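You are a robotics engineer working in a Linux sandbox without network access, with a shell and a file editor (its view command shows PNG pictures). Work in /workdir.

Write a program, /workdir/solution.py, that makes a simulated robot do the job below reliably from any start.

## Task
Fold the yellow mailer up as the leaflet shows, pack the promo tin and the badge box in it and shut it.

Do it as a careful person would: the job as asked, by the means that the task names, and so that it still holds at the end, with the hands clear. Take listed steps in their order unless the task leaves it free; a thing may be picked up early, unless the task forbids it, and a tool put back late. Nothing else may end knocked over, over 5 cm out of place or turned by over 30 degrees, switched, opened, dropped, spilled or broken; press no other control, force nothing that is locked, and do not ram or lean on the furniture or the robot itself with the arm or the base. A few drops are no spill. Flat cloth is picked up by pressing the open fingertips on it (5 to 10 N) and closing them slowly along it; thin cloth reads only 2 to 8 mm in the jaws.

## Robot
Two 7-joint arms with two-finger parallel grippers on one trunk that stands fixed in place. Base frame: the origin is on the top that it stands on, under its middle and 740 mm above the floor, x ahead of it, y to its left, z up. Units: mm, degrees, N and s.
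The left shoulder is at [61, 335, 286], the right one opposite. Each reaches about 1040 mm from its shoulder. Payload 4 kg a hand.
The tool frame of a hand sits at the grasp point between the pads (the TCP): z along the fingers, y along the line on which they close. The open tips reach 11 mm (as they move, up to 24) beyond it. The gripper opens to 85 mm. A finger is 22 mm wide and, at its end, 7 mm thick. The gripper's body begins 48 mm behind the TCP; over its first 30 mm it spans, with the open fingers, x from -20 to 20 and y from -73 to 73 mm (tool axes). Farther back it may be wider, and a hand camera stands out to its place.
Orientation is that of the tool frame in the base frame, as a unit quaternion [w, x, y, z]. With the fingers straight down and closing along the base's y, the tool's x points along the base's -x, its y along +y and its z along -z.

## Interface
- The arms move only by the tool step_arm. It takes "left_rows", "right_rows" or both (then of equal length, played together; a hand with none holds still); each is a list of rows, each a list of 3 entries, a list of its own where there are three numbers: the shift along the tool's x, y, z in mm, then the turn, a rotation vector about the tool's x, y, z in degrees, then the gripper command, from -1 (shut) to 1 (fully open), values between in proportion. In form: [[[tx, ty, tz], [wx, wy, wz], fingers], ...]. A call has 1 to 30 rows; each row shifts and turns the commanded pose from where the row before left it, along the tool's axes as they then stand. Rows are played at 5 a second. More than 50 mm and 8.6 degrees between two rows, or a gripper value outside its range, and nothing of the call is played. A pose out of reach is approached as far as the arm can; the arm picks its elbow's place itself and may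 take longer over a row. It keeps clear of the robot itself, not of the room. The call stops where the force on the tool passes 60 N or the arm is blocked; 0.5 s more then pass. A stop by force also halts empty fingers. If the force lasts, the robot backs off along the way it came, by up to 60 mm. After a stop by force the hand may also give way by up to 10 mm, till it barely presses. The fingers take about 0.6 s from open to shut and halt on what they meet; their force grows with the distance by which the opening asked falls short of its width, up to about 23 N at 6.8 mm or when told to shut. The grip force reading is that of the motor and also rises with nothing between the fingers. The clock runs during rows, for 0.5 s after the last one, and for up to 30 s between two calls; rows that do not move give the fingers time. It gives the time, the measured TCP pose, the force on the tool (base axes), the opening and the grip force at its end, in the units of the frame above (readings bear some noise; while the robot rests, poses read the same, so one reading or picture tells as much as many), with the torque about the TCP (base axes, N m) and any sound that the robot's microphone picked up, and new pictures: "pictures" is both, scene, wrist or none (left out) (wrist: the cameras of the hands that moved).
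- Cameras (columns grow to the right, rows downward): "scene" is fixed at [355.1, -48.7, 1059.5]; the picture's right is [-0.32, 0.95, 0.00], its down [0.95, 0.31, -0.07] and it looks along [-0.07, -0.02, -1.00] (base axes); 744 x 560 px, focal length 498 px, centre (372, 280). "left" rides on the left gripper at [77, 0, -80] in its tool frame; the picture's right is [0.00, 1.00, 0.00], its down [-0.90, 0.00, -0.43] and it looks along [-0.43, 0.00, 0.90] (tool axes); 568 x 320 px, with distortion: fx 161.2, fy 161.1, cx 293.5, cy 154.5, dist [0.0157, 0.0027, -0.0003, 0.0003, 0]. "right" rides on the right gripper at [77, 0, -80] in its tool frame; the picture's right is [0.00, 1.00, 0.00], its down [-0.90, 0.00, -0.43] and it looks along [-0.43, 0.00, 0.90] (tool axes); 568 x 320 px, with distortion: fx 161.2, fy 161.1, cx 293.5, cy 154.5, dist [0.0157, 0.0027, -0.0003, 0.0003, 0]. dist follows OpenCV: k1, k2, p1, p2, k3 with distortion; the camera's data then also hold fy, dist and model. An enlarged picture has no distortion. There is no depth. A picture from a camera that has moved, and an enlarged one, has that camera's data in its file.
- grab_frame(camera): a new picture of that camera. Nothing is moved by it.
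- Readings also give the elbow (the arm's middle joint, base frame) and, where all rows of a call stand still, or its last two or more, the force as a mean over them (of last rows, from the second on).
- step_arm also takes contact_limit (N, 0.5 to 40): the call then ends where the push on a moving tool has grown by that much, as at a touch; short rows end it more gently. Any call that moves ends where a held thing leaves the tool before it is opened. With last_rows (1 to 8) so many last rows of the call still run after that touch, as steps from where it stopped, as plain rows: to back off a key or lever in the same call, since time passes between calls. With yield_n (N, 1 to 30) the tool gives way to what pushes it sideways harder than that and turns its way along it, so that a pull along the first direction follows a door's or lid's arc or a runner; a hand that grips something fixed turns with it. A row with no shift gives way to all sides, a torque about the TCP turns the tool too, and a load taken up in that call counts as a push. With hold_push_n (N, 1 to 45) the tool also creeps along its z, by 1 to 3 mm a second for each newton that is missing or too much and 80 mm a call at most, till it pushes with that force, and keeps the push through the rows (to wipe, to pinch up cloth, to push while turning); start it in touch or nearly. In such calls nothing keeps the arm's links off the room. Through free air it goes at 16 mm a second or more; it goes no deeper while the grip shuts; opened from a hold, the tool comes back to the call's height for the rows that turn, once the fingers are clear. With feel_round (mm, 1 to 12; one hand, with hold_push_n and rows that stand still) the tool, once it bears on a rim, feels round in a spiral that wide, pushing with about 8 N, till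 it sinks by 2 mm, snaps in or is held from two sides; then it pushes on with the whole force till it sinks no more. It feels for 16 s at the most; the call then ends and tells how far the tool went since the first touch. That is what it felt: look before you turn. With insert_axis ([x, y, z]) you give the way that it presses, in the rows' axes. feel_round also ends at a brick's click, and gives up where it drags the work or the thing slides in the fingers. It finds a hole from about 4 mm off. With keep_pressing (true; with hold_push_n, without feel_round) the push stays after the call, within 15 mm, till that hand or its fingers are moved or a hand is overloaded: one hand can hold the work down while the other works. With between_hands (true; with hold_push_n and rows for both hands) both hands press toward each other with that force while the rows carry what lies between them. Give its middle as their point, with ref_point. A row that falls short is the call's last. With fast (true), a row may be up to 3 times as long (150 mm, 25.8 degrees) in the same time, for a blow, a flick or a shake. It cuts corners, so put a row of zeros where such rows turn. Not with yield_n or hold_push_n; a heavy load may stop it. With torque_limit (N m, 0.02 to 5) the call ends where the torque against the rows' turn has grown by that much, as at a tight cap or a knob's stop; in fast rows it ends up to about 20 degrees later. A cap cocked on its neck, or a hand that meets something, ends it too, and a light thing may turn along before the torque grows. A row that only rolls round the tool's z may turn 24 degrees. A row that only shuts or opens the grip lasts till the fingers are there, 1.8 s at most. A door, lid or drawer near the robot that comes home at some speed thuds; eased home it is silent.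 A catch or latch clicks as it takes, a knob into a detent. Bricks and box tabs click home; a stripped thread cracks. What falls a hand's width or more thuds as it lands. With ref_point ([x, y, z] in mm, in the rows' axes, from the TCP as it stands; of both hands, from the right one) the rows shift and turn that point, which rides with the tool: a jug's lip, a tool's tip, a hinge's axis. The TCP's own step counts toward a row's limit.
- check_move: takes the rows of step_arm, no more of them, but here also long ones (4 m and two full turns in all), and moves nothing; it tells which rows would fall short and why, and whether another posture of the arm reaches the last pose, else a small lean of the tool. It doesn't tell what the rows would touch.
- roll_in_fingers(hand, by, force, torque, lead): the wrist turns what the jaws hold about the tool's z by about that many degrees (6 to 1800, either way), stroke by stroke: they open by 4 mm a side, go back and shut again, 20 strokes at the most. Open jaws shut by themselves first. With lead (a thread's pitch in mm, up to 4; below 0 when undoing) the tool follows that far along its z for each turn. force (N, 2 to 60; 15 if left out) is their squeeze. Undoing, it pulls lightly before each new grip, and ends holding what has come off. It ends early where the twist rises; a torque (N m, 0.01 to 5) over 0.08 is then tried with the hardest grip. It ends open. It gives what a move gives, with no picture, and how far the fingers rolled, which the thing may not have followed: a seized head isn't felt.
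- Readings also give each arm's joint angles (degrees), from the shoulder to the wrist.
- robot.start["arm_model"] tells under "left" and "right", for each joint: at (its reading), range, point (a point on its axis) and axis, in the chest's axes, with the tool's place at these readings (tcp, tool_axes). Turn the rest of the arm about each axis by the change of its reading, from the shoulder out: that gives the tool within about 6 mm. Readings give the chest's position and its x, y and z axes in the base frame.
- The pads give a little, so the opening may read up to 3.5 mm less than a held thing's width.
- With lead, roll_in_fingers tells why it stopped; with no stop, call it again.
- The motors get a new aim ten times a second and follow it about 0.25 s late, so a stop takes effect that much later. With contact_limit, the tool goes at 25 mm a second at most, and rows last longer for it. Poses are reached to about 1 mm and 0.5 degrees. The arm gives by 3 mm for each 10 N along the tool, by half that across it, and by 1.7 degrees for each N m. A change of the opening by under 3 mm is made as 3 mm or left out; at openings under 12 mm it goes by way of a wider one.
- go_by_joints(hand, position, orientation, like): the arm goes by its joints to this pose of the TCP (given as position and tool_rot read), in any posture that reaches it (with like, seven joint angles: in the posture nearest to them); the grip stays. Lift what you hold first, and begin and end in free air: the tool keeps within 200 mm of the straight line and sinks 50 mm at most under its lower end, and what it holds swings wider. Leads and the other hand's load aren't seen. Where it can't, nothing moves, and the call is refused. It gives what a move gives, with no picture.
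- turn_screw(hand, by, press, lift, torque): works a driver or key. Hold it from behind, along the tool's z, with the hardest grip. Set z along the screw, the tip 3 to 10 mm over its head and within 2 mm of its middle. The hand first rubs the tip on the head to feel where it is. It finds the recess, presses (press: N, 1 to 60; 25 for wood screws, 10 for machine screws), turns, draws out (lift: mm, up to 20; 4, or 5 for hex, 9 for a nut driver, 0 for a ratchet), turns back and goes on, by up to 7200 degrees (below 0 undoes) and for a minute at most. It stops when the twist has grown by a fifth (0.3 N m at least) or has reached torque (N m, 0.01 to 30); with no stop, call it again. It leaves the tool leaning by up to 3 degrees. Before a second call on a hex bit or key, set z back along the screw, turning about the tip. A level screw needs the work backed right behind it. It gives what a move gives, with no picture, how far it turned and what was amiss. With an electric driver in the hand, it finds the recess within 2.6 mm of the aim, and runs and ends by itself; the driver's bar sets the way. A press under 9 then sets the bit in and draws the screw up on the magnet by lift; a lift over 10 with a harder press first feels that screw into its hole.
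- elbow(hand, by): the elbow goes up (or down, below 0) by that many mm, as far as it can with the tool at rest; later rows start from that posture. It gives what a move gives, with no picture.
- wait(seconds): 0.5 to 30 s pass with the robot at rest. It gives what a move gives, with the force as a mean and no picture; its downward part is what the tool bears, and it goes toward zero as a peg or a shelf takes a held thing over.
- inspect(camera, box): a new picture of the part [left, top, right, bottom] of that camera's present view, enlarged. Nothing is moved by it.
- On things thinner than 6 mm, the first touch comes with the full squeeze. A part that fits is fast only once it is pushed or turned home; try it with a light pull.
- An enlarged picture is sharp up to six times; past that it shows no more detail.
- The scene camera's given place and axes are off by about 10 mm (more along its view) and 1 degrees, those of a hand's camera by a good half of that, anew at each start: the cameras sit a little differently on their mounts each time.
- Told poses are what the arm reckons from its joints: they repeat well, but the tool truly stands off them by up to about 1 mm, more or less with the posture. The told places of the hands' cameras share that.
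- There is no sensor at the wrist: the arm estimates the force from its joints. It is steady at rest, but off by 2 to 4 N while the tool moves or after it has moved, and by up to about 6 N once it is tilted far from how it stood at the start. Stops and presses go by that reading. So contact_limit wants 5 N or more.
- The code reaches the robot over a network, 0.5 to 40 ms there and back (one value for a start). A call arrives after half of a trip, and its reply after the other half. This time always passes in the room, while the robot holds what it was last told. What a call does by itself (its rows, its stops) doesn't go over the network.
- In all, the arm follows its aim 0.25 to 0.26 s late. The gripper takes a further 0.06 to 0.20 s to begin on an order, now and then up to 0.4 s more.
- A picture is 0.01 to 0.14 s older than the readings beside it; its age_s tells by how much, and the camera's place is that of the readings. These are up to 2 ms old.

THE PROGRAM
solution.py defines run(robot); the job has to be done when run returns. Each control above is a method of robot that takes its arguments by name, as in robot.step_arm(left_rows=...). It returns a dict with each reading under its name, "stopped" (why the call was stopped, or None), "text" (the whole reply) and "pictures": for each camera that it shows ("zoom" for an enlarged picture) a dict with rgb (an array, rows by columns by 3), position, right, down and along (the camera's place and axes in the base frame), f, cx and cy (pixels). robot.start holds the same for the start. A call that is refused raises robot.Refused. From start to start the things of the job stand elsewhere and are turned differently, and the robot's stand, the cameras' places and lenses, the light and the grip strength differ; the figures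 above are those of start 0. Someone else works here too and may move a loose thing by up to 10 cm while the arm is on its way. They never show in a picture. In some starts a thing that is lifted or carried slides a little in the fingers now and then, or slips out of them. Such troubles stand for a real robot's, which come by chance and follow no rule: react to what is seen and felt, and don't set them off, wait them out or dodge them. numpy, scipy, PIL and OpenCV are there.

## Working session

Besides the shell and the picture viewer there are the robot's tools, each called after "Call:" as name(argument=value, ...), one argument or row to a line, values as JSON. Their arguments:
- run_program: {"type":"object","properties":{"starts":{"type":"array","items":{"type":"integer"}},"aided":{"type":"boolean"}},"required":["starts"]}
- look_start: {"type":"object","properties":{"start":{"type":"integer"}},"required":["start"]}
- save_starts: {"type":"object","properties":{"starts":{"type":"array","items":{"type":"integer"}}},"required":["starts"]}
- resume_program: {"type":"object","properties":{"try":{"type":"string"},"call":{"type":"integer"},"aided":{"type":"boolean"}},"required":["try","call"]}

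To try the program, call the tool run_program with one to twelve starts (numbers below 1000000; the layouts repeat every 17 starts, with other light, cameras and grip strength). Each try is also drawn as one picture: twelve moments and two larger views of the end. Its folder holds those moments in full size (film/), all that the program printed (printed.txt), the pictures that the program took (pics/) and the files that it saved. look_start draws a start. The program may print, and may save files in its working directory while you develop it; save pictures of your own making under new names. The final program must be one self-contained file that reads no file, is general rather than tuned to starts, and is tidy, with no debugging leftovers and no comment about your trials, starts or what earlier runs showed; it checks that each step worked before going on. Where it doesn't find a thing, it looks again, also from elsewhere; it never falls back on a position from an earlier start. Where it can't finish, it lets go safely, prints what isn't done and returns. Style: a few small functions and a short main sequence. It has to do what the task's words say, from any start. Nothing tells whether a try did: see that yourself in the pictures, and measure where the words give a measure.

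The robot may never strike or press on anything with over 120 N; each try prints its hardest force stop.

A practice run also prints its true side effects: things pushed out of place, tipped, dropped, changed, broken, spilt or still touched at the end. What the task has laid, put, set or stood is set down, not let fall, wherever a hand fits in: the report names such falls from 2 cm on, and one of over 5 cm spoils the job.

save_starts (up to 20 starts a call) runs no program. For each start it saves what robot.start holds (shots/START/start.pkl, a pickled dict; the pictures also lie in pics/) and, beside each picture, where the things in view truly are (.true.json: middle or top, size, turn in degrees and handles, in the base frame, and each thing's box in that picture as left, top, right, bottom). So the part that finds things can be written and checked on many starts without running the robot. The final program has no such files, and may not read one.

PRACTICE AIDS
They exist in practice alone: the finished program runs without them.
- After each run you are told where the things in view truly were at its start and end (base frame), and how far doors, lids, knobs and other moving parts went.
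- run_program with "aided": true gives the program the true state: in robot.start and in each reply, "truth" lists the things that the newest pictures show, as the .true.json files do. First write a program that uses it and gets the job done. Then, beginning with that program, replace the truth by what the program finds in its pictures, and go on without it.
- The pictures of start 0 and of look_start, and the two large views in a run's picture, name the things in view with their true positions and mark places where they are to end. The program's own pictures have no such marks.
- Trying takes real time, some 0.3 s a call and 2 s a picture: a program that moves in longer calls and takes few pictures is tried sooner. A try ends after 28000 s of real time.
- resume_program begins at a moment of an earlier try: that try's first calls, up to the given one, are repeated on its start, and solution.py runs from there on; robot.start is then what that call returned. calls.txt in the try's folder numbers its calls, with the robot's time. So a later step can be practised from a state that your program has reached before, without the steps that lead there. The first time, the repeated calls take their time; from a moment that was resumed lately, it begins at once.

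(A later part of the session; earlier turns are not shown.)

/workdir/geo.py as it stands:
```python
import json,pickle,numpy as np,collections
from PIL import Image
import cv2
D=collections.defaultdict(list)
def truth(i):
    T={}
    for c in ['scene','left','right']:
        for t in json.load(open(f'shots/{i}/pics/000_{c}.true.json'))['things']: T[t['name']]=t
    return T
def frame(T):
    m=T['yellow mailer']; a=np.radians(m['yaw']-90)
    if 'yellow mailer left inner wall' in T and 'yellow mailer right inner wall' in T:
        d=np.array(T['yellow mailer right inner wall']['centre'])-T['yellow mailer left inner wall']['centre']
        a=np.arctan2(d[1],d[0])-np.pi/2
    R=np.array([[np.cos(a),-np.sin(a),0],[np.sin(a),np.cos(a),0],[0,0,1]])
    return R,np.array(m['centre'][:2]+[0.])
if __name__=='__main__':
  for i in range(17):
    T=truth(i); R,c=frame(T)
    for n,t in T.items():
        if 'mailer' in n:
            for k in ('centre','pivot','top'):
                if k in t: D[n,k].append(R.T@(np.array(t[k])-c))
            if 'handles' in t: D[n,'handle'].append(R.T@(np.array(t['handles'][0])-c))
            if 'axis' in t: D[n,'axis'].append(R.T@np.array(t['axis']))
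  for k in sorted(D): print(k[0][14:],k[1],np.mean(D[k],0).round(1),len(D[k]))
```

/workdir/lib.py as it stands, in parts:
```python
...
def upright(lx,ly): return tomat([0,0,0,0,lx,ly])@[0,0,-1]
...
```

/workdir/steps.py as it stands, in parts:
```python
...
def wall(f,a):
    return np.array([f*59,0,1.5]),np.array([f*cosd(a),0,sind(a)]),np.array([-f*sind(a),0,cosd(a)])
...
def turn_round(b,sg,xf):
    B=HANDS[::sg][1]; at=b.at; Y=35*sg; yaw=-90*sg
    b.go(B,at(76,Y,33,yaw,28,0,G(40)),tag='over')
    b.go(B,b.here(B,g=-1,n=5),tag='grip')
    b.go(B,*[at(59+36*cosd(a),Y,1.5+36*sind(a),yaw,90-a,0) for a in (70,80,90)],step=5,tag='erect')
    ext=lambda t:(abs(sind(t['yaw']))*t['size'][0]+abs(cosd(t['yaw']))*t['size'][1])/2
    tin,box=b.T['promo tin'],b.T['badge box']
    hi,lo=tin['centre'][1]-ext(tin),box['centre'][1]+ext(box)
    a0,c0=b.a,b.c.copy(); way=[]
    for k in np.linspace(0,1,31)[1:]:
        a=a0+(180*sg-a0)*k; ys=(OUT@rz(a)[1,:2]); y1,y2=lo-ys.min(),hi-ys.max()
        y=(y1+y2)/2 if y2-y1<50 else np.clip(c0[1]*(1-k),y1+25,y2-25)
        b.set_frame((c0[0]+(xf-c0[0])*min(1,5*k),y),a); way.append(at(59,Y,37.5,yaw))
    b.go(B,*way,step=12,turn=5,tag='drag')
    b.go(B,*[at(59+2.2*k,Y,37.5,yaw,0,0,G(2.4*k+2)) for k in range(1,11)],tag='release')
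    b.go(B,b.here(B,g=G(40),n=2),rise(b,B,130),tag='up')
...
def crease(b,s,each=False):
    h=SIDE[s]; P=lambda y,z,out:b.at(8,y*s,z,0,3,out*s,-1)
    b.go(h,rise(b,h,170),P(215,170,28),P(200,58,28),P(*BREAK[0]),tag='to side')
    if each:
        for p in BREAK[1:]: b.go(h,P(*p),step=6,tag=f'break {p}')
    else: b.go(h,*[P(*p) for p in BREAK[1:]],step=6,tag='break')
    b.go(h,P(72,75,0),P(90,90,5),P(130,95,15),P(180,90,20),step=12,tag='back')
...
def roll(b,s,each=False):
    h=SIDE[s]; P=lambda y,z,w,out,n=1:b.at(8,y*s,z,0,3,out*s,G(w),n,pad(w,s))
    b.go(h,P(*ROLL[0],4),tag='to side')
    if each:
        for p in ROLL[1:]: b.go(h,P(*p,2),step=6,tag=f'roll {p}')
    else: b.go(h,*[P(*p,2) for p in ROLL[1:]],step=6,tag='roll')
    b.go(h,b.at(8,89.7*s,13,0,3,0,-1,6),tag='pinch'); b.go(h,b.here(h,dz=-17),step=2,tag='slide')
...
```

View /workdir/pics/top.png

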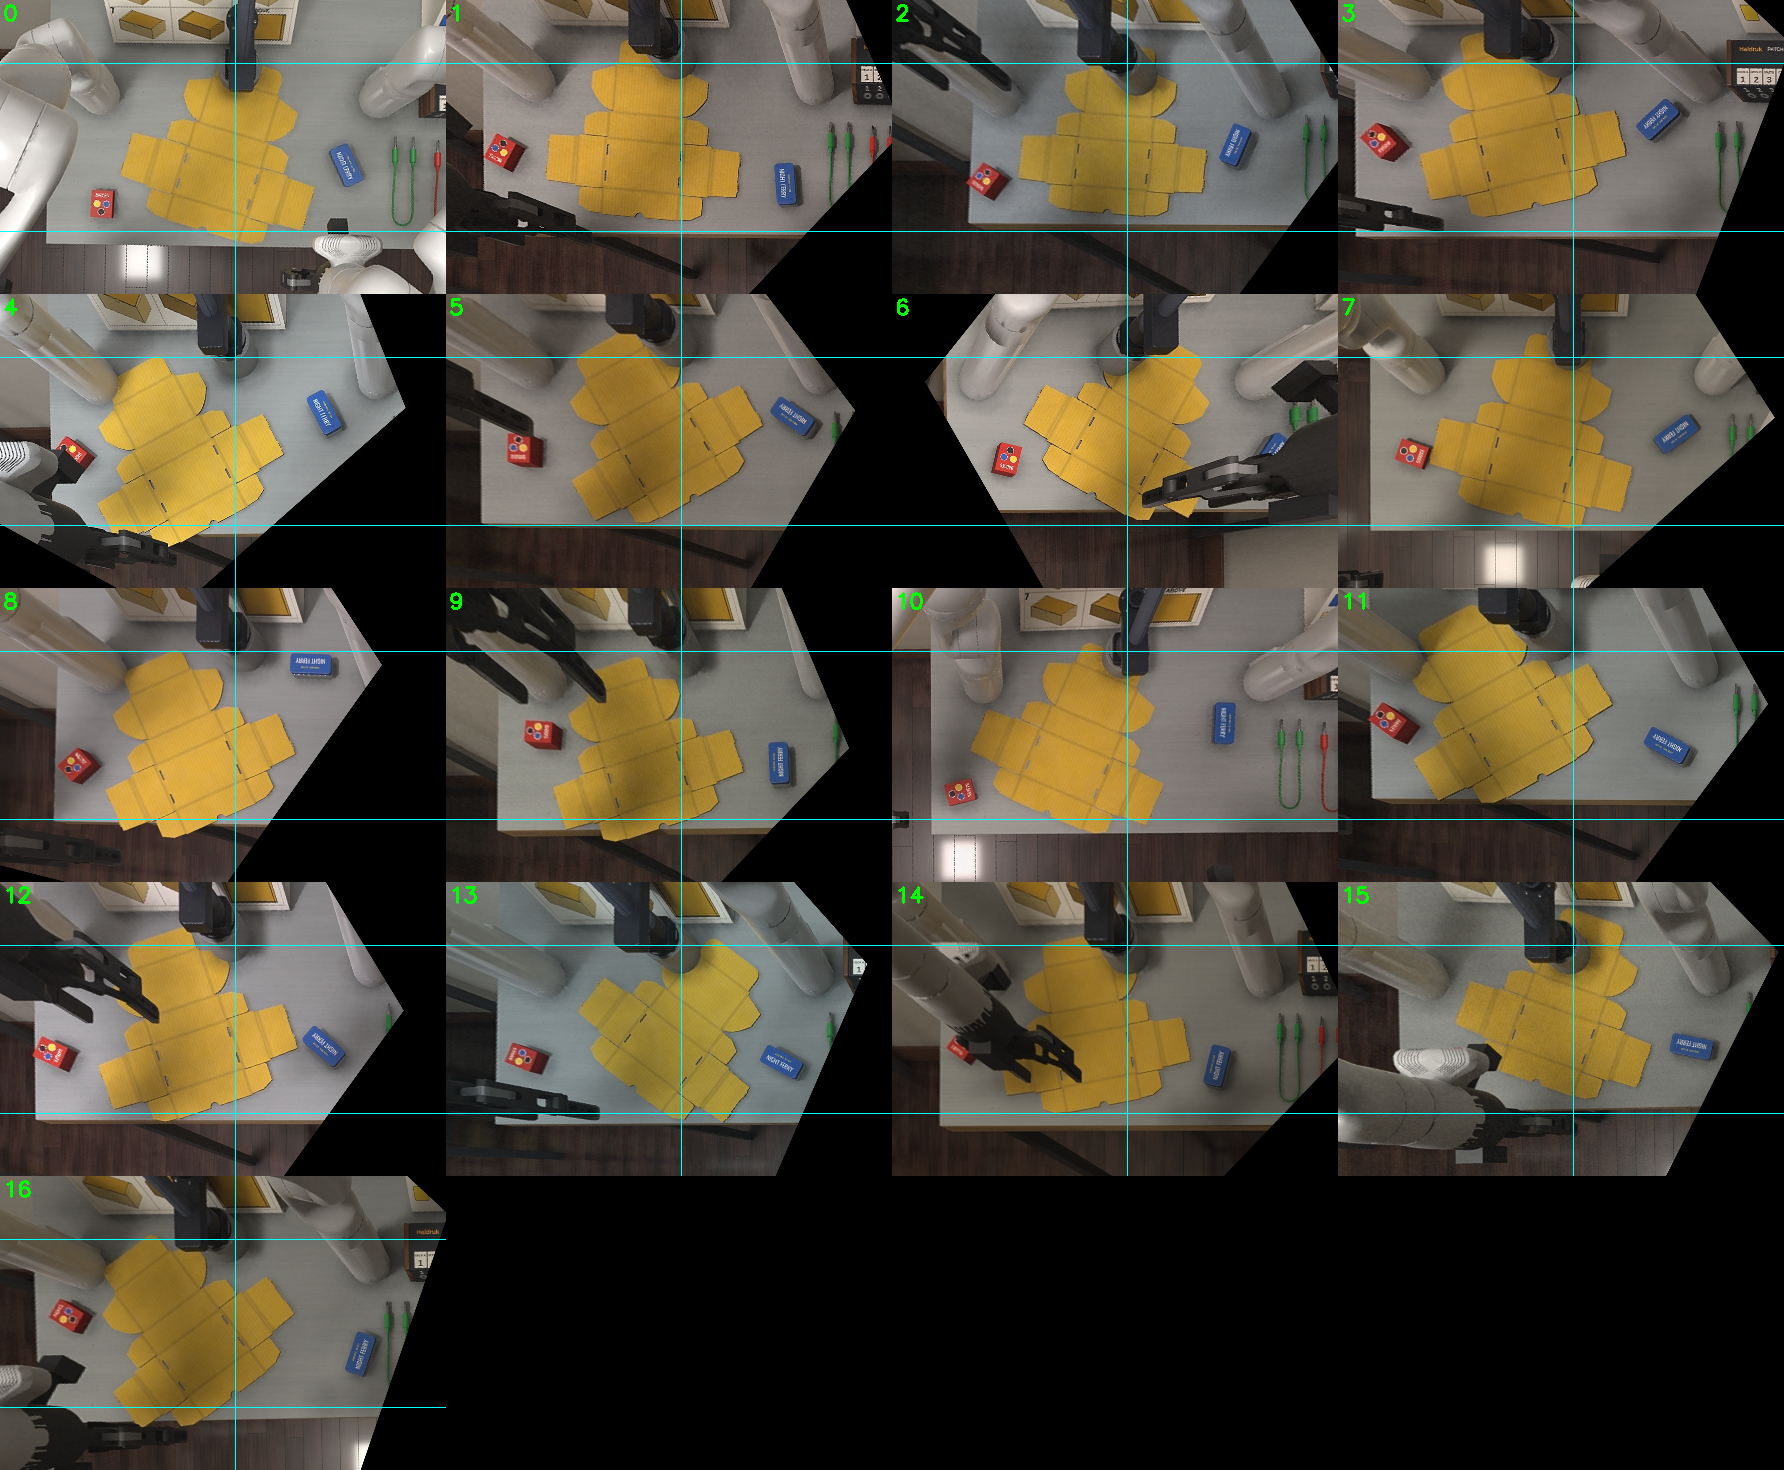

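```bash
cd /workdir && mkdir -p old && cp lib.py steps.py exp.py mk.sh old/ && mkdir -p src && cat > src/a_arms.py <<'E'
"""Fold the yellow mailer, pack the promo tin and the badge box in it, and shut it.

Places on the mailer are given in its own frame: the origin is under the middle of its floor, x points from the
lid to the front wall, z up. Each step is written for a hand on the +y side; the other hand mirrors it.
"""
import re

import cv2
import numpy as np
from scipy.optimize import least_squares
from scipy.spatial.transform import Rotation

X, Y, Z = np.eye(3)
TIP = 24.0      # shut fingertips beyond the TCP
WRIST = 333.5   # wrist joint behind the shut fingertips


class Trouble(Exception):
    """A step could not be done."""


def sind(a):
    return np.sin(np.radians(a))


def cosd(a):
    return np.cos(np.radians(a))


def turn(axis, degrees=1):
    return Rotation.from_rotvec(np.multiply(axis, degrees), degrees=True).as_matrix()


def frame(pose):
    """Axes and origin of a thing that stands at pose = (x, y, heading)."""
    return turn(Z, pose[2]), np.array([pose[0], pose[1], 0.0])


# ---------------------------------------------------------------- hands
# A hand's stance is (fingertip x, y, z, heading of its camera side, lean of the wrist toward x, toward y).

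def tool_axes(stance):
    return turn([-stance[5], stance[4], 0]) @ turn(Z, stance[3]) @ np.diag([1.0, -1.0, -1.0])


def shank(lean):
    """Direction from the fingertips to the wrist."""
    return turn([-lean[1], lean[0], 0]) @ Z


def finger_corner(width, finger):
    """End of one pad (finger = 1 or -1), or the point between the two (0), in the tool frame."""
    return np.array([0, finger * width / 2, TIP - 57.15 + np.sqrt(57.15 ** 2 - (width / 2 - 6) ** 2)])


class Hand:
    def __init__(self, bot, name, sign):
        self.bot, self.name, self.sign = bot, name, sign
        self.side = sign  # the side of the mailer's frame that this hand works on
        self.shoulder = np.array([61, 335 * sign, 286.0])
        self.width = 85 if self.read('width') > 80 else self.read('width') * (self.read('width') > 6)
        self.aim = self.told = self.measured()

    def read(self, key):
        return np.array(self.bot.readings[f'{self.name}_{key}'], float)

    def unwrap(self, heading):
        """The same heading within the range of the wrist."""
        middle = -62 * self.sign
        return (heading - middle + 180) % 360 - 180 + middle

    def measured(self):
        axes = Rotation.from_quat(np.roll(self.read('tool_rot'), -1)).as_matrix()
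        up = -axes[:, 2]
        lean = up[:2] * np.degrees(np.arccos(np.clip(up[2], -1, 1))) / max(np.hypot(*up[:2]), 1e-9)
        ahead = turn([lean[1], -lean[0], 0]) @ axes[:, 0]
        heading = self.unwrap(np.degrees(np.arctan2(ahead[1], ahead[0])))
        return np.array([*(self.read('position') - TIP * up), heading, *lean])

    def reachable(self, stance):
        """The stance, leaning away from the shoulder where the wrist would come too near to it."""
        stance = stance.copy()
        while np.linalg.norm(gap := stance[:3] + WRIST * shank(stance[4:]) - self.shoulder) < 254:
            stance[4:] += 0.5 * gap[:2] / np.hypot(*gap[:2])
        return stance

    def axes(self, on=None):
        """This hand's (perhaps mirrored) axes on the mailer, or the plain axes of the pose `on`."""
        if on is not None:
            return frame(on)
        axes, origin = frame(self.bot.mailer.pose)
        return axes * [1, self.side, 1], origin

    def at(self, x, y, z, yaw=0, lean=(0, 0), width=0, finger=0, rows=1, on=None):
        """A waypoint that puts the fingertips, or one pad's end, at (x, y, z)."""
        axes, origin = self.axes(on)
        ahead = axes @ [cosd(yaw), sind(yaw), 0]
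        heading = self.unwrap(np.degrees(np.arctan2(ahead[1], ahead[0])))
        stance = np.array([*(origin + axes @ [x, y, z]), heading, *(axes[:2, :2] @ lean)])
        stance[:3] += tool_axes(stance) @ (TIP * Z - finger_corner(width, finger * np.linalg.det(axes)))
        return stance, width, rows

    def by(self, dx=0, dy=0, dz=0, width=None, rows=1):
        """A waypoint that is shifted from the present aim."""
        shift = self.axes()[0] @ [dx, dy, dz]
        return self.aim + [*shift, 0, 0, 0], self.width if width is None else width, rows

    def up_to(self, z):
        return self.by(dz=max(0, z - self.aim[2]))

    def aimed(self, finger):
        """Where a pad's end is told to be, on the mailer."""
        axes, origin = self.axes()
        corner = finger_corner(self.width, finger * self.side) - TIP * Z
        return axes.T @ (self.aim[:3] + tool_axes(self.aim) @ corner - origin)

    def go(self, *waypoints, step=30):
        """Move through the waypoints, by at most `step` mm a row."""
        track, last = [], self.aim
        for stance, width, rows in waypoints:
            way = self.reachable(stance) - self.reachable(last)
            rows = max(rows, int(np.ceil(max(np.linalg.norm(way[:3]) / step, np.linalg.norm(way[3:]) / 6) - 1e-6)))
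            track += [(self.reachable(last + (stance - last) * k / rows), width) for k in range(1, rows + 1)]
            last = stance
        while track:
            track = track[self.bot.play(self, track[:30]):]

    def rows(self, track):
        """The rows of step_arm that follow a list of (stance, width)."""
        rows = []
        for stance, width in track:
            old, new = tool_axes(self.told), tool_axes(stance)
            shift = old.T @ (stance[:3] - TIP * new[:, 2] - self.told[:3] + TIP * old[:, 2])
            twist = Rotation.from_matrix(old.T @ new).as_rotvec(degrees=True)
            rows.append([shift.tolist(), twist.tolist(), min(1.0, width / 42.5 - 1)])
            self.aim = self.told = stance
            self.width = width
        return rows

    def bear(self, direction, force, give=0.3, most=25):
        """Feel along the direction till the push has grown by `force`; False if nothing is met within `most` mm."""
        direction, start, gone = np.array(direction, float), self.read('wrist_force'), 0
        while True:
            felt = self.axes()[0].T @ (self.read('wrist_force') - start)
            push = -felt @ direction
            if push > force - max(1, 0.08 * force):
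                return True
            if gone >= most:
                return False
            advance = min(max((force - push) * give, 0.6), most - gone + 0.01)
            sideways = (felt + push * direction) * [0.3, 0.3, 0] * (push > 5)
            self.go(self.by(*(advance * direction + sideways), rows=2), step=4)
            gone += advance

    def press(self, force):
        if not self.bear(-Z, force):
            raise Trouble(f'the {self.name} hand found nothing to press on')

    def home(self):
        stance = np.array([420, 260 * self.sign, 250, 0, 0, 0.0])
        orientation = np.roll(Rotation.from_matrix(tool_axes(stance)).as_quat(), 1)
        self.bot.readings.update(self.bot.robot.go_by_joints(
            hand=self.name, position=(stance[:3] + TIP * Z).tolist(), orientation=orientation.tolist(),
            like=[0, 20, -20, 88, 8, 75, -20]))
        self.aim = self.told = self.measured()


class Bot:
    def __init__(self, robot):
        self.robot, self.readings = robot, dict(robot.start)
        self.hands = [Hand(self, 'left', 1), Hand(self, 'right', -1)]
        self.mailer = Mailer()
        self.eyes = Eyes(robot)
        self.clicks = 0

    def other(self, hand):
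        return self.hands[hand is self.hands[0]]

    def play(self, hand, track):
        """Play one call and return the number of rows that are done.

        A stop resets both arms' commands to where they stand, so the other hand renews its press in the next call.
        """
        rows, other = {hand.name + '_rows': hand.rows(track)}, self.other(hand)
        if other.told is not other.aim:
            rows[other.name + '_rows'] = other.rows([(other.aim, other.width)] * len(track))
        reply = self.robot.step_arm(**rows)
        self.readings.update(reply)
        self.clicks += reply['text'].count('click')
        if not reply['stopped'] and 'out of reach' not in reply['text']:
            return len(track)
        hand.aim = hand.told = hand.measured()
        if reply['stopped']:
            other.told = other.measured()
        if 'held thing left' not in (reply['stopped'] or ''):
            raise Trouble(f'the {hand.name} hand did not get there: {reply["stopped"] or "out of reach"}')
        return int(re.search(r'row (\d+)', reply['stopped'])[1]) - 1
E
cat > src/c_steps.py <<'E'


# ---------------------------------------------------------------- folding

def wall_point(end, angle, along, inward=0, y=0):
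    """A point on the front (end = 1) or back (-1) wall's plane, and that wall's inward normal."""
    normal = np.array([-end * sind(angle), 0, cosd(angle)])
    return np.array([end * (59 + along * cosd(angle)), y, 1.5 + along * sind(angle)]) + inward * normal, normal


def under_edge(edge, normal, lean, radius, depth, lowest):
    """Fingertip place at which the finger's shank bears from outside on a panel's edge."""
    up = shank(lean)
    slant = -up @ normal
    tip = edge - normal * (radius / np.sqrt(1 - min(slant, 0) ** 2) + max(0, depth * slant)) - depth * up
    return tip + up * max(0, lowest - tip[2]) / up[2]


def park(hand):
    """Up and out to the hand's own side, from where its camera sees the mailer."""
    hand.go(hand.up_to(170), hand.at(-20, 220, 200))


def hold_floor(hand, x=0, y=62, lean=(0, 9), force=28, yaw=0):
    hand.go(*[hand.at(x, y, z, yaw, lean, rows=rows) for z, rows in ((150, 1), (25, 1), (8, 3))])
    hand.press(force)


def catch_edge(hand, hinge, outward, reach, force, **pose):
    """Press a pad against the edge of a panel that lies flat. Returns the pad's aim as seen from the hinge."""
    place = hinge + reach * outward
    hand.go(*[hand.at(*place[:2], z, rows=rows, **pose) for z, rows in ((120, 1), (15, 1), (3, 3))])
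    hand.bear(-Z, 4, most=5.5)
    hand.bear(-outward, force, give=0.45)
    return hand.aimed(pose['finger']) - hinge


def fold_front_wall(hand, attempt):
    """Lift the wall's edge by friction, get a finger under it, and fold it well past upright."""
    hinge, pose = np.array([59, 25, 1.5]), dict(yaw=90, width=30, finger=1)
    arm = catch_edge(hand, hinge, X, 69, 18 + 2 * attempt, lean=(8, 0), **pose)
    hand.go(*[hand.at(*(hinge + turn(-Y, a) @ arm), lean=(8, 0), **pose) for a in range(4, 49, 4)], step=5)
    hand.go(hand.by(dx=30, dz=10), hand.at(132, 25, 4, lean=(30, 0), **pose))

    def at(angle):
        return hand.at(*under_edge(*wall_point(1, angle, 62, y=25), (30, 0), 1.5, 15, 5), lean=(30, 0), **pose)
    hand.go(*map(at, [*range(5, 121, 5), 120]), step=8)
    hand.go(*map(at, range(115, 49, -10)), step=12)
    hand.go(hand.by(dx=20, dz=20), hand.at(110, 120, 200, 90))


def drag(hand, route):
    """Take the front wall and draw the mailer over the table through the poses of the route."""
    mailer = hand.bot.mailer

    def at(angle, width=0, rows=1):
        return hand.at(*wall_point(1, angle, 36, y=-35)[0], 90, (90 - angle, 0), width, rows=rows)
    hand.go(hand.at(120, -35, 130, 90, (28, 0), 40), hand.at(100, -35, 80, 90, (28, 0), 40), at(62, 40))
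    hand.go(at(62, rows=5))
    if hand.read('width') < 1:
        hand.go(hand.by(width=40, rows=4), hand.by(dx=40, dz=90, width=40))
        raise Trouble('the fingers missed the front wall')
    hand.go(at(70), at(80), at(90), step=5)
    way = []
    for mailer.pose in route:
        way.append(at(90))
    hand.go(*way, step=12)
    hand.go(*[hand.at(59 + 2.2 * k, -35, 37.5, 90, width=2.4 * k + 2) for k in range(1, 11)])
    hand.go(hand.by(width=40, rows=2), hand.by(dz=130, width=40))


def fold_back_wall(hand, attempt):
    """Lift the tuck flap where it overhangs the table; the stiff lid takes the back wall along."""
    hand.go(hand.at(-100, 220, 200), hand.at(-254, 120, 60, 0, (0, 60)), hand.at(-254, 110, -16, 0, (0, 65)))

    def at(angle):
        lean = (-35 * max(angle, 0) / 116, 65 - 25 * max(angle, 0) / 116)
        return hand.at(*under_edge(*wall_point(-1, angle, 195, y=77), lean, 11, 28, -99), 0, lean)
    hand.go(at(-2 - attempt), step=10)
    hand.go(*map(at, [*range(4, 113, 4), 112]), step=15)
    hand.go(*map(at, range(105, 34, -10)), step=20)
    hand.go(hand.by(dy=100), hand.at(-20, 220, 200))


def fold_ear(hand, end):
    """Sweep the ear round from behind till it nearly lies on its wall; it springs back to a right angle."""
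    def at(x, y, z, lean):
        return hand.at(end * x, y, z, 0, (10 * (end < 0), lean))
    sweep = [(122, 128, 5, 20), (100, 128, 14, 20), (75, 128, 21, 18), (55, 122, 26, 14), (48, 108, 28, 10),
             (45, 90, 33, 8), (47, 72, 35, 5), (53, 57, 31, 5), (59, 51, 26, 5)]
    hand.go(at(122, 175, 80, 20), at(122, 170, 8, 20), at(*sweep[0]))
    hand.go(*[at(*point) for point in sweep[1:]], step=8)
    hand.go(at(*sweep[-3]), at(45, 100, 50, 8), at(45, 125, 100, 10), step=15)
    park(hand)


def raise_side(hand, attempt):
    """Curl the inner wall up by friction, get the fingers under it, and fold the outer wall up."""
    hinge, pose = np.array([0, 160, 1.5]), dict(width=30, finger=-1)
    arm = catch_edge(hand, hinge, Y, 71, 8 + 2 * attempt, lean=(0, 8), **pose)
    hand.go(*[hand.at(*(hinge + turn(X, a) @ arm), lean=(0, max(8, a / 2 - 7)), **pose) for a in range(4, 61, 4)], step=5)
    hand.go(hand.by(dy=25, dz=15), hand.at(0, 255, 50, 0, (0, 30)), hand.at(0, 250, 9, 0, (0, 40)))

    def at(angle):
        radius = np.interp(angle, [3, 30, 118], [117, 108, 100])
        return hand.at(0, 93 + radius * cosd(angle), 1.5 + radius * sind(angle), 0, (0, np.interp(angle, [15, 118], [40, 10])))
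    hand.go(at(3), *map(at, range(6, 31, 4)), step=8)
    hand.go(*map(at, range(34, 119, 6)), step=12)
    hand.go(*map(at, range(106, 45, -10)), step=20)
    hand.go(hand.by(dy=45, dz=10), hand.at(-20, 220, 200))


def brace_walls(helper, hand):
    """Stand the front and back walls up and leave `hand` holding both, a fingertip on each of its ears."""
    def grip(x, z, width, rows=1):
        return helper.at(x, 50, z, 90, (0, 12), width, rows=rows)
    helper.go(grip(80, 170, 64), grip(80, 33, 64))
    helper.go(*[grip(59 + 21 * k, 33, 8 + 56 * k) for k in np.linspace(1, 0, 9)], grip(59, 31, 0, 4), step=6)
    if helper.read('width') < 1:
        raise Trouble('the fingers missed the front wall')
    start = hand.bot.mailer.angles['back wall']

    def at(angle, sink, y=93):
        return hand.at(*(wall_point(-1, angle, 52.6, 44, y)[0] - sink * Z), 90, (5, 10), 18, -1)
    hand.go(hand.up_to(130))
    hand.go(at(start, -55), at(start, -20), at(start, -6))
    height = hand.aim[2]
    hand.press(12)
    sink = height - hand.aim[2] - 6
    hand.go(*[at(a, np.interp(a, [start, 60, 90], [sink, 4, 1.5]), np.interp(a, [start, 90], [93, 90]))
              for a in np.linspace(start + 3, 88, 17)], step=4)
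    hand.go(hand.at(-2.5, 90, 48, 90, (5, 10), 18, rows=4), step=3)
    hand.press(12)
    helper.go(helper.by(width=24, rows=4), helper.by(dz=140, width=24))
    park(helper)


def roll_side(hand):
    """Break the crease at the wall's top, roll the inner wall in, and draw it down till its tabs are in the slots."""
    def push(y, z, lean):
        return hand.at(8, y, z, 0, (3, lean))

    def hook(y, z, width, lean, rows=2):
        return hand.at(8, y, z, 0, (3, lean), width, 1, rows)
    hand.go(push(215, 170, 28), push(200, 58, 28), push(165, 58, 28))
    hand.go(*[push(*point) for point in ((137, 77, 20), (112, 85, 12), (89, 82, 5), (80, 79, 0), (74, 73, 0),
                                         (71, 66, 0), (70, 57, 0))], step=6)
    hand.go(push(72, 75, 0), push(90, 90, 5), push(130, 95, 15), push(180, 90, 20), hook(178, 82, 70, 20, 4), step=12)
    hand.go(*[hook(*point) for point in (
        (150, 88, 70, 20), (120, 98, 70, 14), (90, 100, 70, 8), (62, 93, 70, 3), (46, 80, 70, 0), (39, 64, 70, 0),
        (39, 50, 62, 0), (42, 38, 54, 0), (47, 26, 48, 0), (57, 16, 38, 0), (65, 12, 30, 0), (74, 12, 21, 0),
        (80, 13, 15, 0), (86, 14, 9, 0))], step=6)
    hand.go(hand.at(8, 89.7, 13, 0, (3, 0), rows=6))
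    hand.go(hand.by(dz=-17), step=2)


def seat_side(hand):
    """Press on the rolled wall's top till the tabs click home; the hand stays there."""
    def at(z, width, rows=1):
        return hand.at(6, 89, z, 0, (3, 0), width, rows=rows)
    hand.go(hand.by(width=30, rows=4), at(85, 30), at(85, 0, 4), at(72, 0, 2))
    for force in (10, 10, 15):
        hand.press(force)


# ---------------------------------------------------------------- packing

def choose_grasp(bot, item):
    """The hand, heading and least lean along the item with which a wrist reaches it."""
    own_side_first = sorted(bot.hands, key=lambda hand: -hand.sign * item.pose[1])
    for lean in range(12, 31, 2):
        for hand in own_side_first:
            for heading in (item.pose[2], item.pose[2] + 180):
                wrists = [np.array([*item.pose[:2], z]) + WRIST * shank(lean * np.array([cosd(heading), sind(heading)]))
                          for z in (5, 110)]
                if all(265 < np.linalg.norm(wrist - hand.shoulder) < 700 for wrist in wrists):
                    return hand, heading, lean
    raise Trouble(f'the {item.name} is out of reach')


def stand_by(hand):
    hand.go(hand.up_to(260), hand.at(400, 430 * hand.sign, 300, -90 * hand.sign, on=(0, 0, 0)))


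def pick(bot, item):
    hand, heading, lean = choose_grasp(bot, item)
    stand_by(bot.other(hand))

    def at(z, width=80, rows=1):
        return hand.at(0, 0, z, 0, (lean, 0), width, rows=rows, on=(*item.pose[:2], heading))
    hand.go(hand.up_to(260))
    hand.go(at(260), at(110))
    look_at(hand, item)
    hand.go(at(40), at(6, rows=3), at(6, 0, 6))
    hand.go(at(45, 0), step=10)
    return hand, heading, lean


def put_in(hand, item, heading, lean):
    """Set the item down near the tray's middle, where the hand fits, then shove it toward its side."""
    mailer = hand.bot.mailer
    side = -1 if item.name == 'promo tin' else 1

    def at(x, y, z, width=0, rows=1, tilt=0, finger=0):
        return hand.at(x, y * side, z, 0, (lean, -tilt * side), width, finger * side, rows, on=mailer.pose)
    start, end = hand.aim, at(25, 190, 45)[0]
    hand.go(*[hand.at(0, 0, 45, 0, (lean, 0), on=start[[0, 1, 3]] + k * (end - start)[[0, 1, 3]])
              for k in np.linspace(0.1, 1, 10)], step=15)
    hand.go(at(25, 190, 90), at(20, 19, 90), at(-1, 19, 86), at(-1, 19, 16), step=12)
    hand.press(4)
    half = item.size[1] / 2
    z = hand.measured()[2] - TIP + finger_corner(2 * half, 0)[2]
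    hand.go(at(-1, 19, z, 2 * half + 7, 5))
    hand.go(at(-1, 22 - half, z, 2 * half + 10, 4, 26, 1), at(-1, 70 - 2 * half, z, 2 * half + 10, 1, 26, 1), step=5)
    hand.go(at(-1, 62 - 2 * half, z + 25, 2 * half + 10, 2, 26, 1), at(20, 0, 110, 2 * half + 10))
    hand.go(hand.at(50, 100, 170, 0, (lean, 0)), hand.at(-20, 220, 200))


# ---------------------------------------------------------------- shutting

def between_items(hand):
    """The way of the shut fingers from beside the tray, under the tuck flap, to the floor between the items."""
    return [hand.at(x, y, z, 0, (15, 10)) for x, y, z in ((70, 200, 130), (70, 0, 95), (38, 0, 78), (20, 0, 40), (14, 0, 20))]


def hold_middle(hand):
    hand.go(*between_items(hand), hand.at(14, 0, 9, 0, (15, 10), rows=2))
    hand.press(35)


def leave_middle(hand):
    hand.go(hand.at(14, 0, 12, 0, (15, 10), rows=3), *between_items(hand)[::-1])


def fold_tuck(hand):
    """Grip the tuck flap from the side and roll it forward over its crease."""
    def at(angle, y=50, width=0, rows=1):
        return hand.at(-59 + 42 * sind(angle), y, 179.5 + 42 * cosd(angle), angle - 90, (0, 90), width, rows=rows)
    hand.go(hand.at(0, 240, 220, -90, width=30), at(0, 170, 30), at(0, 50, 30), at(0, rows=5))
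    hand.go(*map(at, [*range(5, 116, 5), *range(110, 59, -5)]))
    hand.go(at(60, width=24, rows=4), at(60, 160, 24))


def fold_wing(hand):
    """Sweep the wing round from behind, then pinch it onto the lid; it springs back to a right angle."""
    def at(x, y, width=0, rows=1):
        return hand.at(x, y, 122, -90, (0, 80), width, -1, rows)
    hand.go(at(-20, 200), at(-78, 185), at(-78, 120))
    hand.go(*[at(*point) for point in ((-62, 118), (-45, 115), (-30, 107), (-21, 95), (-18, 78), (-22, 63), (-31, 52))], step=8)
    hand.go(at(-20, 75), at(-20, 120))
    pinch = [at(*point, 2) for point in ((-24, 115, 50), (-24, 85, 48), (-27, 68, 40), (-34, 55, 32), (-44, 47, 20),
                                         (-50, 44, 12), (-56, 44, 5))]
    hand.go(*pinch, pinch[-1], step=8)
    hand.go(*pinch[-3::-1], at(-24, 170, 50), step=15)


def hold_rim(hand):
    """Lay the fingertips on the side wall's top, clear of the lid's way."""
    hand.go(*[hand.at(5, y, z, -90, (0, 85), rows=rows) for y, z, rows in ((170, 122, 3), (120, 90, 1), (89, 84, 1), (89, 81, 2))])
    hand.press(25)


def lower_lid(hand):
    """Straddle the lid's ridge: one finger brings the lid down, the other guides the tuck flap behind the front wall."""
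    def on_panel(hinge, angle, along, off=1.5):
        return hinge + [along * sind(angle) - off * cosd(angle), along * cosd(angle) + off * sind(angle)]

    def at(point, width=85, lean=0, rows=1):
        return hand.at(point[0], 0, point[1], 90, (lean, 0), width, -1, rows)

    def straddle(lid, along, tuck, down):
        back = on_panel(hinge, lid, along)
        span = on_panel(on_panel(hinge, lid, 115, 0), lid + tuck, down) - back
        return at(back, np.hypot(*span), np.degrees(np.arctan2(-span[1], span[0])), 2)
    hinge = np.array([-59, 64.5])
    hand.go(hand.at(40, 220, 260, 90, width=85), at((-74, 260)), at((-74, 165)))
    hand.go(*[at(on_panel(hinge, a, 100 - a / 6), 85, -max(0, a - 15) * 0.75) for a in range(0, 49, 4)], step=10)
    hand.go(*[straddle(*pose) for pose in (
        (48, 92, 35, 45), (48, 88, 50, 45), (48, 80, 65, 45), (48, 72, 80, 45), (48, 64, 95, 45), (49, 58, 105, 45),
        (50, 58, 113, 45), (55, 58, 113, 45), (60, 58, 113, 44), (64, 58, 112, 42), (68, 58, 110, 35), (73, 58, 106, 26))], step=5)
    hand.go(*[at(on_panel(hinge, a, along), 75, 0, 2) for a, along in ((76, 65), (82, 80), (87, 85), (90, 85))], step=5)
    hand.press(6)
    hand.go(hand.by(dz=10), step=2)
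    hand.go(hand.up_to(150))
E
cat > src/b_see.py <<'E'


class Mailer:
    def __init__(self):
        self.pose, self.angles = np.zeros(3), {'back wall': 39}


class Item:
    def __init__(self, name, size):
        self.name, self.size, self.pose = name, size, np.zeros(3)


class Eyes:
    def __init__(self, robot):
        self.robot = robot


BLANK = np.array([(62, 143), (56, 93), (56, 226), (-56, 226), (-56, 93), (-61, 143), (-120, 143), (-175, 135), (-210, 135), (-238, 80), (-297, 77)])


def plan_turn(start, sense, x_end, items):
    """Poses that turn the blank to face the robot and keep it as clear of the items and the arms' feet as can be."""
    outline = np.vstack([BLANK, BLANK[::-1] * [1, -1]])
    finger_room = [np.array([(-14, -282), (14, -282), (14, 282), (-14, 282)]),
                   np.array([(105, -190), (140, -190), (140, 190), (105, 190)])]
    discs = [(61, 335, 50), (61, -335, 50)]
    for item in items:
        axes, origin = frame(item.pose)
        discs += [(*(origin + k * (item.size[0] - item.size[1]) / 2 * axes[:, 0])[:2], 0.62 * item.size[1]) for k in (-1, 0, 1)]
    discs = np.array(discs)
    grid = np.array([(x, y) for x in np.arange(x_end, min(start[0], x_end) - 30, -10) for y in range(-200, 121, 10)])

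    def crowding(polygons, headings):
        free = np.ones((800, 800), np.uint8)
        for polygon in polygons:
            cv2.fillPoly(free, [np.int32(polygon + 400)], 0)
        room = cv2.distanceTransform(free, cv2.DIST_L2, 5) - cv2.distanceTransform(1 - free, cv2.DIST_L2, 5)
        for heading in headings:
            cells = np.clip((discs[:, :2] - grid[:, None]) @ turn(Z, heading)[:2, :2] + 400, 0, 799).astype(int)
            yield (np.maximum(0, 20 + discs[:, 2] - room[cells[..., 1], cells[..., 0]]) ** 2).sum(1)
    headings = np.linspace(start[2], 180 * sense, 37)[1:]
    travel = ((grid[:, None] - grid) ** 2).sum(2) / 4
    cost, parents = ((grid - start[:2]) ** 2).sum(1) / 4, []
    for crowd in crowding([outline], headings[:-1]):
        options = (cost + crowd)[:, None] + travel
        parents.append(options.argmin(0))
        cost = options.min(0)
    cost += 10 * next(crowding([outline, *finger_room], headings[-1:])) + 40 * (x_end - grid[:, 0]) + 0.2 * grid[:, 1] ** 2
    cells = [cost.argmin()]
    for parent in parents[::-1]:
        cells.insert(0, parent[cells[0]])
    return np.column_stack([grid[cells], headings])
E
cat > src/z_dev.py <<'E'


# ---- dev
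import sys,pickle,json
LOG=open('log.txt','w'); T={}; SEEN=set(); SHOTS=[]
def log(*a): print(*a,file=LOG,flush=True)
def note(r):
    if 'truth' not in r: return
    SEEN.clear()
    for t in r.get('truth',[]):
        n=t['name'].replace('yellow mailer ',''); T[n]=t; SEEN.add(n)
fv=lambda v:'['+' '.join(f'{x:.1f}' for x in v)+']'
SHOWN={}
def angles(bot,everything=False):
    ab=lambda n:''.join(w[0] for w in n.split()) if ' ' in n else n
    o=[]
    for n in sorted(SEEN):
        if 'now' in T[n] and (abs(T[n]['now']-SHOWN.get(n,0))>2.5 or everything and abs(T[n]['now'])>2): SHOWN[n]=T[n]['now']; o.append(f"{ab(n)}={T[n]['now']:.0f}")
    if 'yellow mailer' in SEEN:
        m=T['yellow mailer']; A,c=frame(bot.mailer.pose); d=A.T@(np.array(m['centre'])-c); da=(m['yaw']-90-bot.mailer.pose[2]+90)%180-90
        if np.hypot(*d[:2])>1.5 or abs(da)>1 or m['tilt']: o.append(f"M[{d[0]:.0f},{d[1]:.0f},{d[2]:.0f}|{da:.0f}|{m['tilt']}]")
    return ' '.join(o)
def caller():
    f=sys._getframe(2); names=[]
    while f.f_code.co_name in('play','go','bear','press','wrapped','catch_edge','<lambda>'): names.append(f.f_code.co_name); f=f.f_back
    return f"{f.f_code.co_name}+{f.f_lineno-f.f_code.co_firstlineno}",names
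def line(tag,h,extra=''):
    bot=h.bot; A,c=h.axes(); o=bot.other(h); fo=o.axes()[0].T@o.read('wrist_force')
    log(f"#{CALLS[0]}",tag,f"{h.name[0].upper()}{fv(A.T@(h.measured()[:3]-c))} F{fv(A.T@h.read('wrist_force'))}"+(f" w{h.read('width')}" if h.read('width')>.5 else ''),f"({fo[2]:.0f})" if np.linalg.norm(fo)>5 else '',extra,angles(bot))
CALLS=[0]
class Spy:
    def __init__(s,r): s.r=r; s.start=r.start; s.Refused=r.Refused; note(r.start)
    def __getattr__(s,n):
        def f(**k):
            r=getattr(s.r,n)(**k); CALLS[0]+=1; note(r)
            extra=[l for l in r['text'].split('\n') if l.strip() and not l.startswith(('stops so far','t:','left_','right_','chest','truth','stopped in')) and 'joints allow' not in l and 'picture' not in l]
            if n in('step_arm','go_by_joints') and (extra or r['stopped']): log('   !',(r['stopped'] or '')[:120],' | '.join(extra)[:300])
            return r
        return f
def wrap(name):
    orig=getattr(Hand,name)
    def wrapped(h,*a,**k):
        tag,via=caller()
        try: r=orig(h,*a,**k)
        except Trouble as e:
            if 'bear' not in via: line(tag,h,'TROUBLE')
            raise
        if 'bear' not in via: line(tag,h,'' if name=='go' else f'bear {r}')
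        return r
    setattr(Hand,name,wrapped)
wrap('go'); wrap('bear')
def snap(hand,tag):
    bot=hand.bot; p=bot.robot.grab_frame(camera=hand.name)['pictures'][hand.name]
    q=bot.robot.grab_frame(camera='scene')['pictures']['scene']
    pack=lambda p:{**p,'rgb':cv2.imencode('.png',p['rgb'])[1].tobytes()}
    SHOTS.append(dict(tag=tag,hand=hand.name,pic=pack(p),scene=pack(q),truth=dict(T),seen=set(SEEN),stances=[h.measured() for h in bot.hands],call=CALLS[0]))
    pickle.dump(SHOTS,open('shots.pkl','wb'))
def true_pose(name): return np.array([*T[name]['centre'][:2],T[name]['yaw']-90.])
def look(hand,tag,update=True):
    snap(hand,tag); log('==',tag,angles(hand.bot,True))
    if update: hand.bot.mailer.pose=true_pose('yellow mailer')
    if 'back wall' in T: hand.bot.mailer.angles['back wall']=T['back wall']['now']
def look_at(hand,item):
    snap(hand,item.name); item.pose=true_pose(item.name); log('==',item.name,item.pose)
EDGE={(261,-49):430,(256,-76):405,(219,-54):388,(228,-77):411,(285,-117):420,(248,-22):395,(228,-3):370,(266,-89):412,(293,-102):405,(297,-85):425,(258,-135):433,(212,-87):355,(269,-74):418,(236,-40):424,(249,-79):430,(190,-41):390,(259,-62):425}
E
cat > src/exp.py <<'E'
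def fold_all(bot,items):
    left,right=bot.hands; m=bot.mailer
    for h in bot.hands: h.home()
    snap(left,'home'); snap(right,'home'); m.pose=true_pose('yellow mailer')
    edge=EDGE[min(EDGE,key=lambda k:np.hypot(*(m.pose[:2]-k)))]
    for h in bot.hands:
        for yaw in (90,0,-90):
            h.go(h.at(-35,0,230,on=(m.pose[0]-20,m.pose[1],yaw*h.sign))); snap(h,'survey')
        h.go(h.at(400,300*h.sign,250,on=(0,0,0)))
    look(right,'start')
    for it in items: it.pose=true_pose(it.name)
    sense=1 if m.pose[2]>0 else -1
    holder,worker=bot.hands[::sense]
    hold_floor(holder,-30,15,(0,5),42,170); fold_front_wall(worker,0); look(worker,'front')
    holder.go(holder.up_to(200),holder.at(330,330*holder.sign,250,-150*holder.sign,on=(0,0,0)))
    route=plan_turn(m.pose,sense,min(325,edge-88),items); log('route',route[[0,8,17,26,-1]].round().tolist())
    drag(worker,route)
    for h in bot.hands: h.side=-h.sign
    park(worker); look(worker,'turned'); park(holder); look(holder,'turned')
    A,B=right,left
    hold_floor(B,33,70,(15,0),30); fold_back_wall(A,0); look(A,'back')
    for end in (-1,1): fold_ear(A,end); look(A,'ear')
    hold_floor(A); park(B)
    for end in (-1,1): fold_ear(B,end); look(B,'ear')
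    raise_side(B,0); look(B,'side'); hold_floor(B); park(A); raise_side(A,0); look(A,'side')
    brace_walls(A,B); look(A,'braced'); roll_side(A); seat_side(A); log('clicks',bot.clicks); park(B); look(B,'locked'); roll_side(B); seat_side(B); log('clicks',bot.clicks)
    park(A); look(A,'tray'); park(B); look(B,'tray')
def pack_all(bot,items):
    for it in items:
        it.pose=true_pose(it.name); h,heading,lean=pick(bot,it); put_in(h,it,heading,lean); look(h,'packed')
        A,c=frame(bot.mailer.pose); log('item',A.T@(np.array(T[it.name]['centre'])-c),(T[it.name]['yaw']-90-bot.mailer.pose[2]+90)%180-90)
def shut_all(bot):
    B,A=bot.hands
    for h in bot.hands: park(h)
    hold_middle(B); fold_tuck(A); look(A,'tuck'); fold_wing(A); look(A,'wing'); A.go(A.at(70,230,150,0,(15,10))); leave_middle(B); hold_middle(A); fold_wing(B); look(B,'wing'); hold_rim(B); leave_middle(A); lower_lid(A)
    B.go(B.by(dz=15),step=3); B.go(B.by(dz=30,dy=80)); park(A); look(A,'shut'); park(B); look(B,'shut')
def run(robot):
    bot=Bot(Spy(robot)); items=[Item('promo tin',(96,46,19)),Item('badge box',(64,50,20))]
    try: fold_all(bot,items); pack_all(bot,items); shut_all(bot)
    except Trouble as e: log('TROUBLE',e); print(e)
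E
cat > mk.sh <<'E'
cat src/a_arms.py src/b_see.py src/c_steps.py src/z_dev.py ${1:-src/exp.py} > solution.py; python3 -c "import ast;ast.parse(open('solution.py').read())"
E
sh mk.sh; python3 - <<'E'
import sys; sys.path.insert(0,'.')
from solution import *
from geo import truth
import time
for i in range(17):
    t=truth(i); tp=lambda n:np.array([*t[n]['centre'][:2],t[n]['yaw']-90.])
    items=[Item('promo tin',(96,46,19)),Item('badge box',(64,50,20))]
    for it in items: it.pose=tp(it.name)
    p=tp('yellow mailer'); e=EDGE[tuple(int(v) for v in p[:2])]; t0=time.time()
    r=plan_turn(p,1 if p[2]>0 else -1,min(325,e-88),items)
    print(i,p,e,r[[0,6,12,18,24,30,-1],:2].astype(int).tolist(),round(time.time()-t0,2))
E
```

```text
0 [261. -49. -16.] 430 [[265, -50], [325, -90], [325, -90], [325, -90], [325, -90], [325, -40], [325, 10]] 0.04
1 [256. -76.  -5.] 405 [[257, -80], [307, -90], [307, -90], [317, -90], [317, -90], [317, -90], [317, -70]] 0.02
2 [219. -54.  -4.] 388 [[220, -60], [280, -100], [300, -100], [300, -100], [300, -100], [300, -60], [300, -10]] 0.02
3 [228. -77.  13.] 411 [[243, -70], [303, -30], [323, -20], [323, -20], [323, -20], [323, -20], [323, -20]] 0.02
4 [ 285. -117.   27.] 420 [[325, -80], [325, -40], [325, -30], [325, -30], [325, -30], [325, -30], [325, -20]] 0.02
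5 [248. -22.  30.] 395 [[257, -20], [307, 10], [307, 20], [307, 10], [307, 10], [307, 10], [307, 10]] 0.02
6 [228.  -3. -30.] 370 [[222, -10], [222, -10], [212, -10], [202, -10], [202, -10], [202, 20], [202, 40]] 0.02
7 [266. -89. -14.] 412 [[274, -70], [314, -110], [324, -120], [324, -120], [324, -120], [324, -70], [324, -20]] 0.02
8 [ 293. -102.   25.] 405 [[307, -70], [317, -50], [317, -20], [317, -20], [317, -20], [317, -20], [317, -10]] 0.02
9 [297. -85.  18.] 425 [[305, -70], [315, 0], [325, 10], [325, -30], [325, -60], [325, -60], [325, -80]] 0.02
10 [ 258. -135.  -23.] 433 [[275, -130], [325, -130], [325, -130], [325, -130], [325, -120], [325, -60], [325, -10]] 0.02
11 [212. -87.  30.] 355 [[217, -50], [257, 10], [267, 20], [267, 0], [267, -50], [267, -50], [267, -60]] 0.02
12 [269. -74.  19.] 418 [[265, -70], [305, -30], [325, -30], [325, -40], [325, -60], [325, -60], [325, -60]] 0.02
13 [236. -40. -37.] 424 [[245, -50], [305, -110], [315, -110], [325, -110], [325, -110], [325, -100], [325, -50]] 0.02
14 [249. -79.  11.] 430 [[255, -70], [315, -40], [325, -30], [325, -50], [325, -110], [325, -110], [325, -110]] 0.02
15 [190. -41. -20.] 390 [[182, -50], [182, -70], [182, -90], [182, -90], [182, -50], [162, 0], [162, -10]] 0.03
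16 [259. -62.  36.] 425 [[285, -40], [325, -30], [325, -30], [325, -30], [325, -30], [325, -30], [325, -30]] 0.02
```

```bash
cd /workdir && python3 - <<'E'
s=open('src/b_see.py').read()
s=s.replace("+ 40 * (x_end - grid[:, 0])","+ 1e5 * (x_end - grid[:, 0])").replace("282","272")
open('src/b_see.py','w').write(s)
E
sh mk.sh; python3 - <<'E'
import sys; sys.path.insert(0,'.')
from solution import *
from geo import truth
for i in (6,15,11,14):
    t=truth(i); tp=lambda n:np.array([*t[n]['centre'][:2],t[n]['yaw']-90.])
    items=[Item('promo tin',(96,46,19)),Item('badge box',(64,50,20))]
    for it in items: it.pose=tp(it.name)
    p=tp('yellow mailer'); e=EDGE[tuple(int(v) for v in p[:2])]
    r=plan_turn(p,1 if p[2]>0 else -1,min(325,e-88),items)
    print(i,p,e,r[::3,:2].astype(int).tolist(),r[-1])
E
```

```text
6 [228.  -3. -30.] 370 [[232, -10], [262, -20], [282, -20], [282, -20], [282, -20], [282, -20], [282, -20], [282, -20], [282, -20], [282, -20], [282, 0], [282, 20]] [ 282.   40. -180.]
15 [190. -41. -20.] 390 [[192, -50], [222, -80], [252, -90], [282, -90], [302, -90], [302, -90], [302, -90], [302, -90], [302, -80], [302, -50], [302, -20], [302, 10]] [ 302.    0. -180.]
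11 [212. -87.  30.] 355 [[217, -50], [227, 0], [257, 10], [267, 20], [267, 20], [267, 20], [267, 0], [267, -30], [267, -50], [267, -50], [267, -50], [267, -50]] [267. -60. 180.]
14 [249. -79.  11.] 430 [[255, -70], [285, -50], [315, -40], [325, -30], [325, -30], [325, -30], [325, -50], [325, -80], [325, -100], [325, -100], [325, -100], [325, -100]] [ 325. -100.  180.]
```

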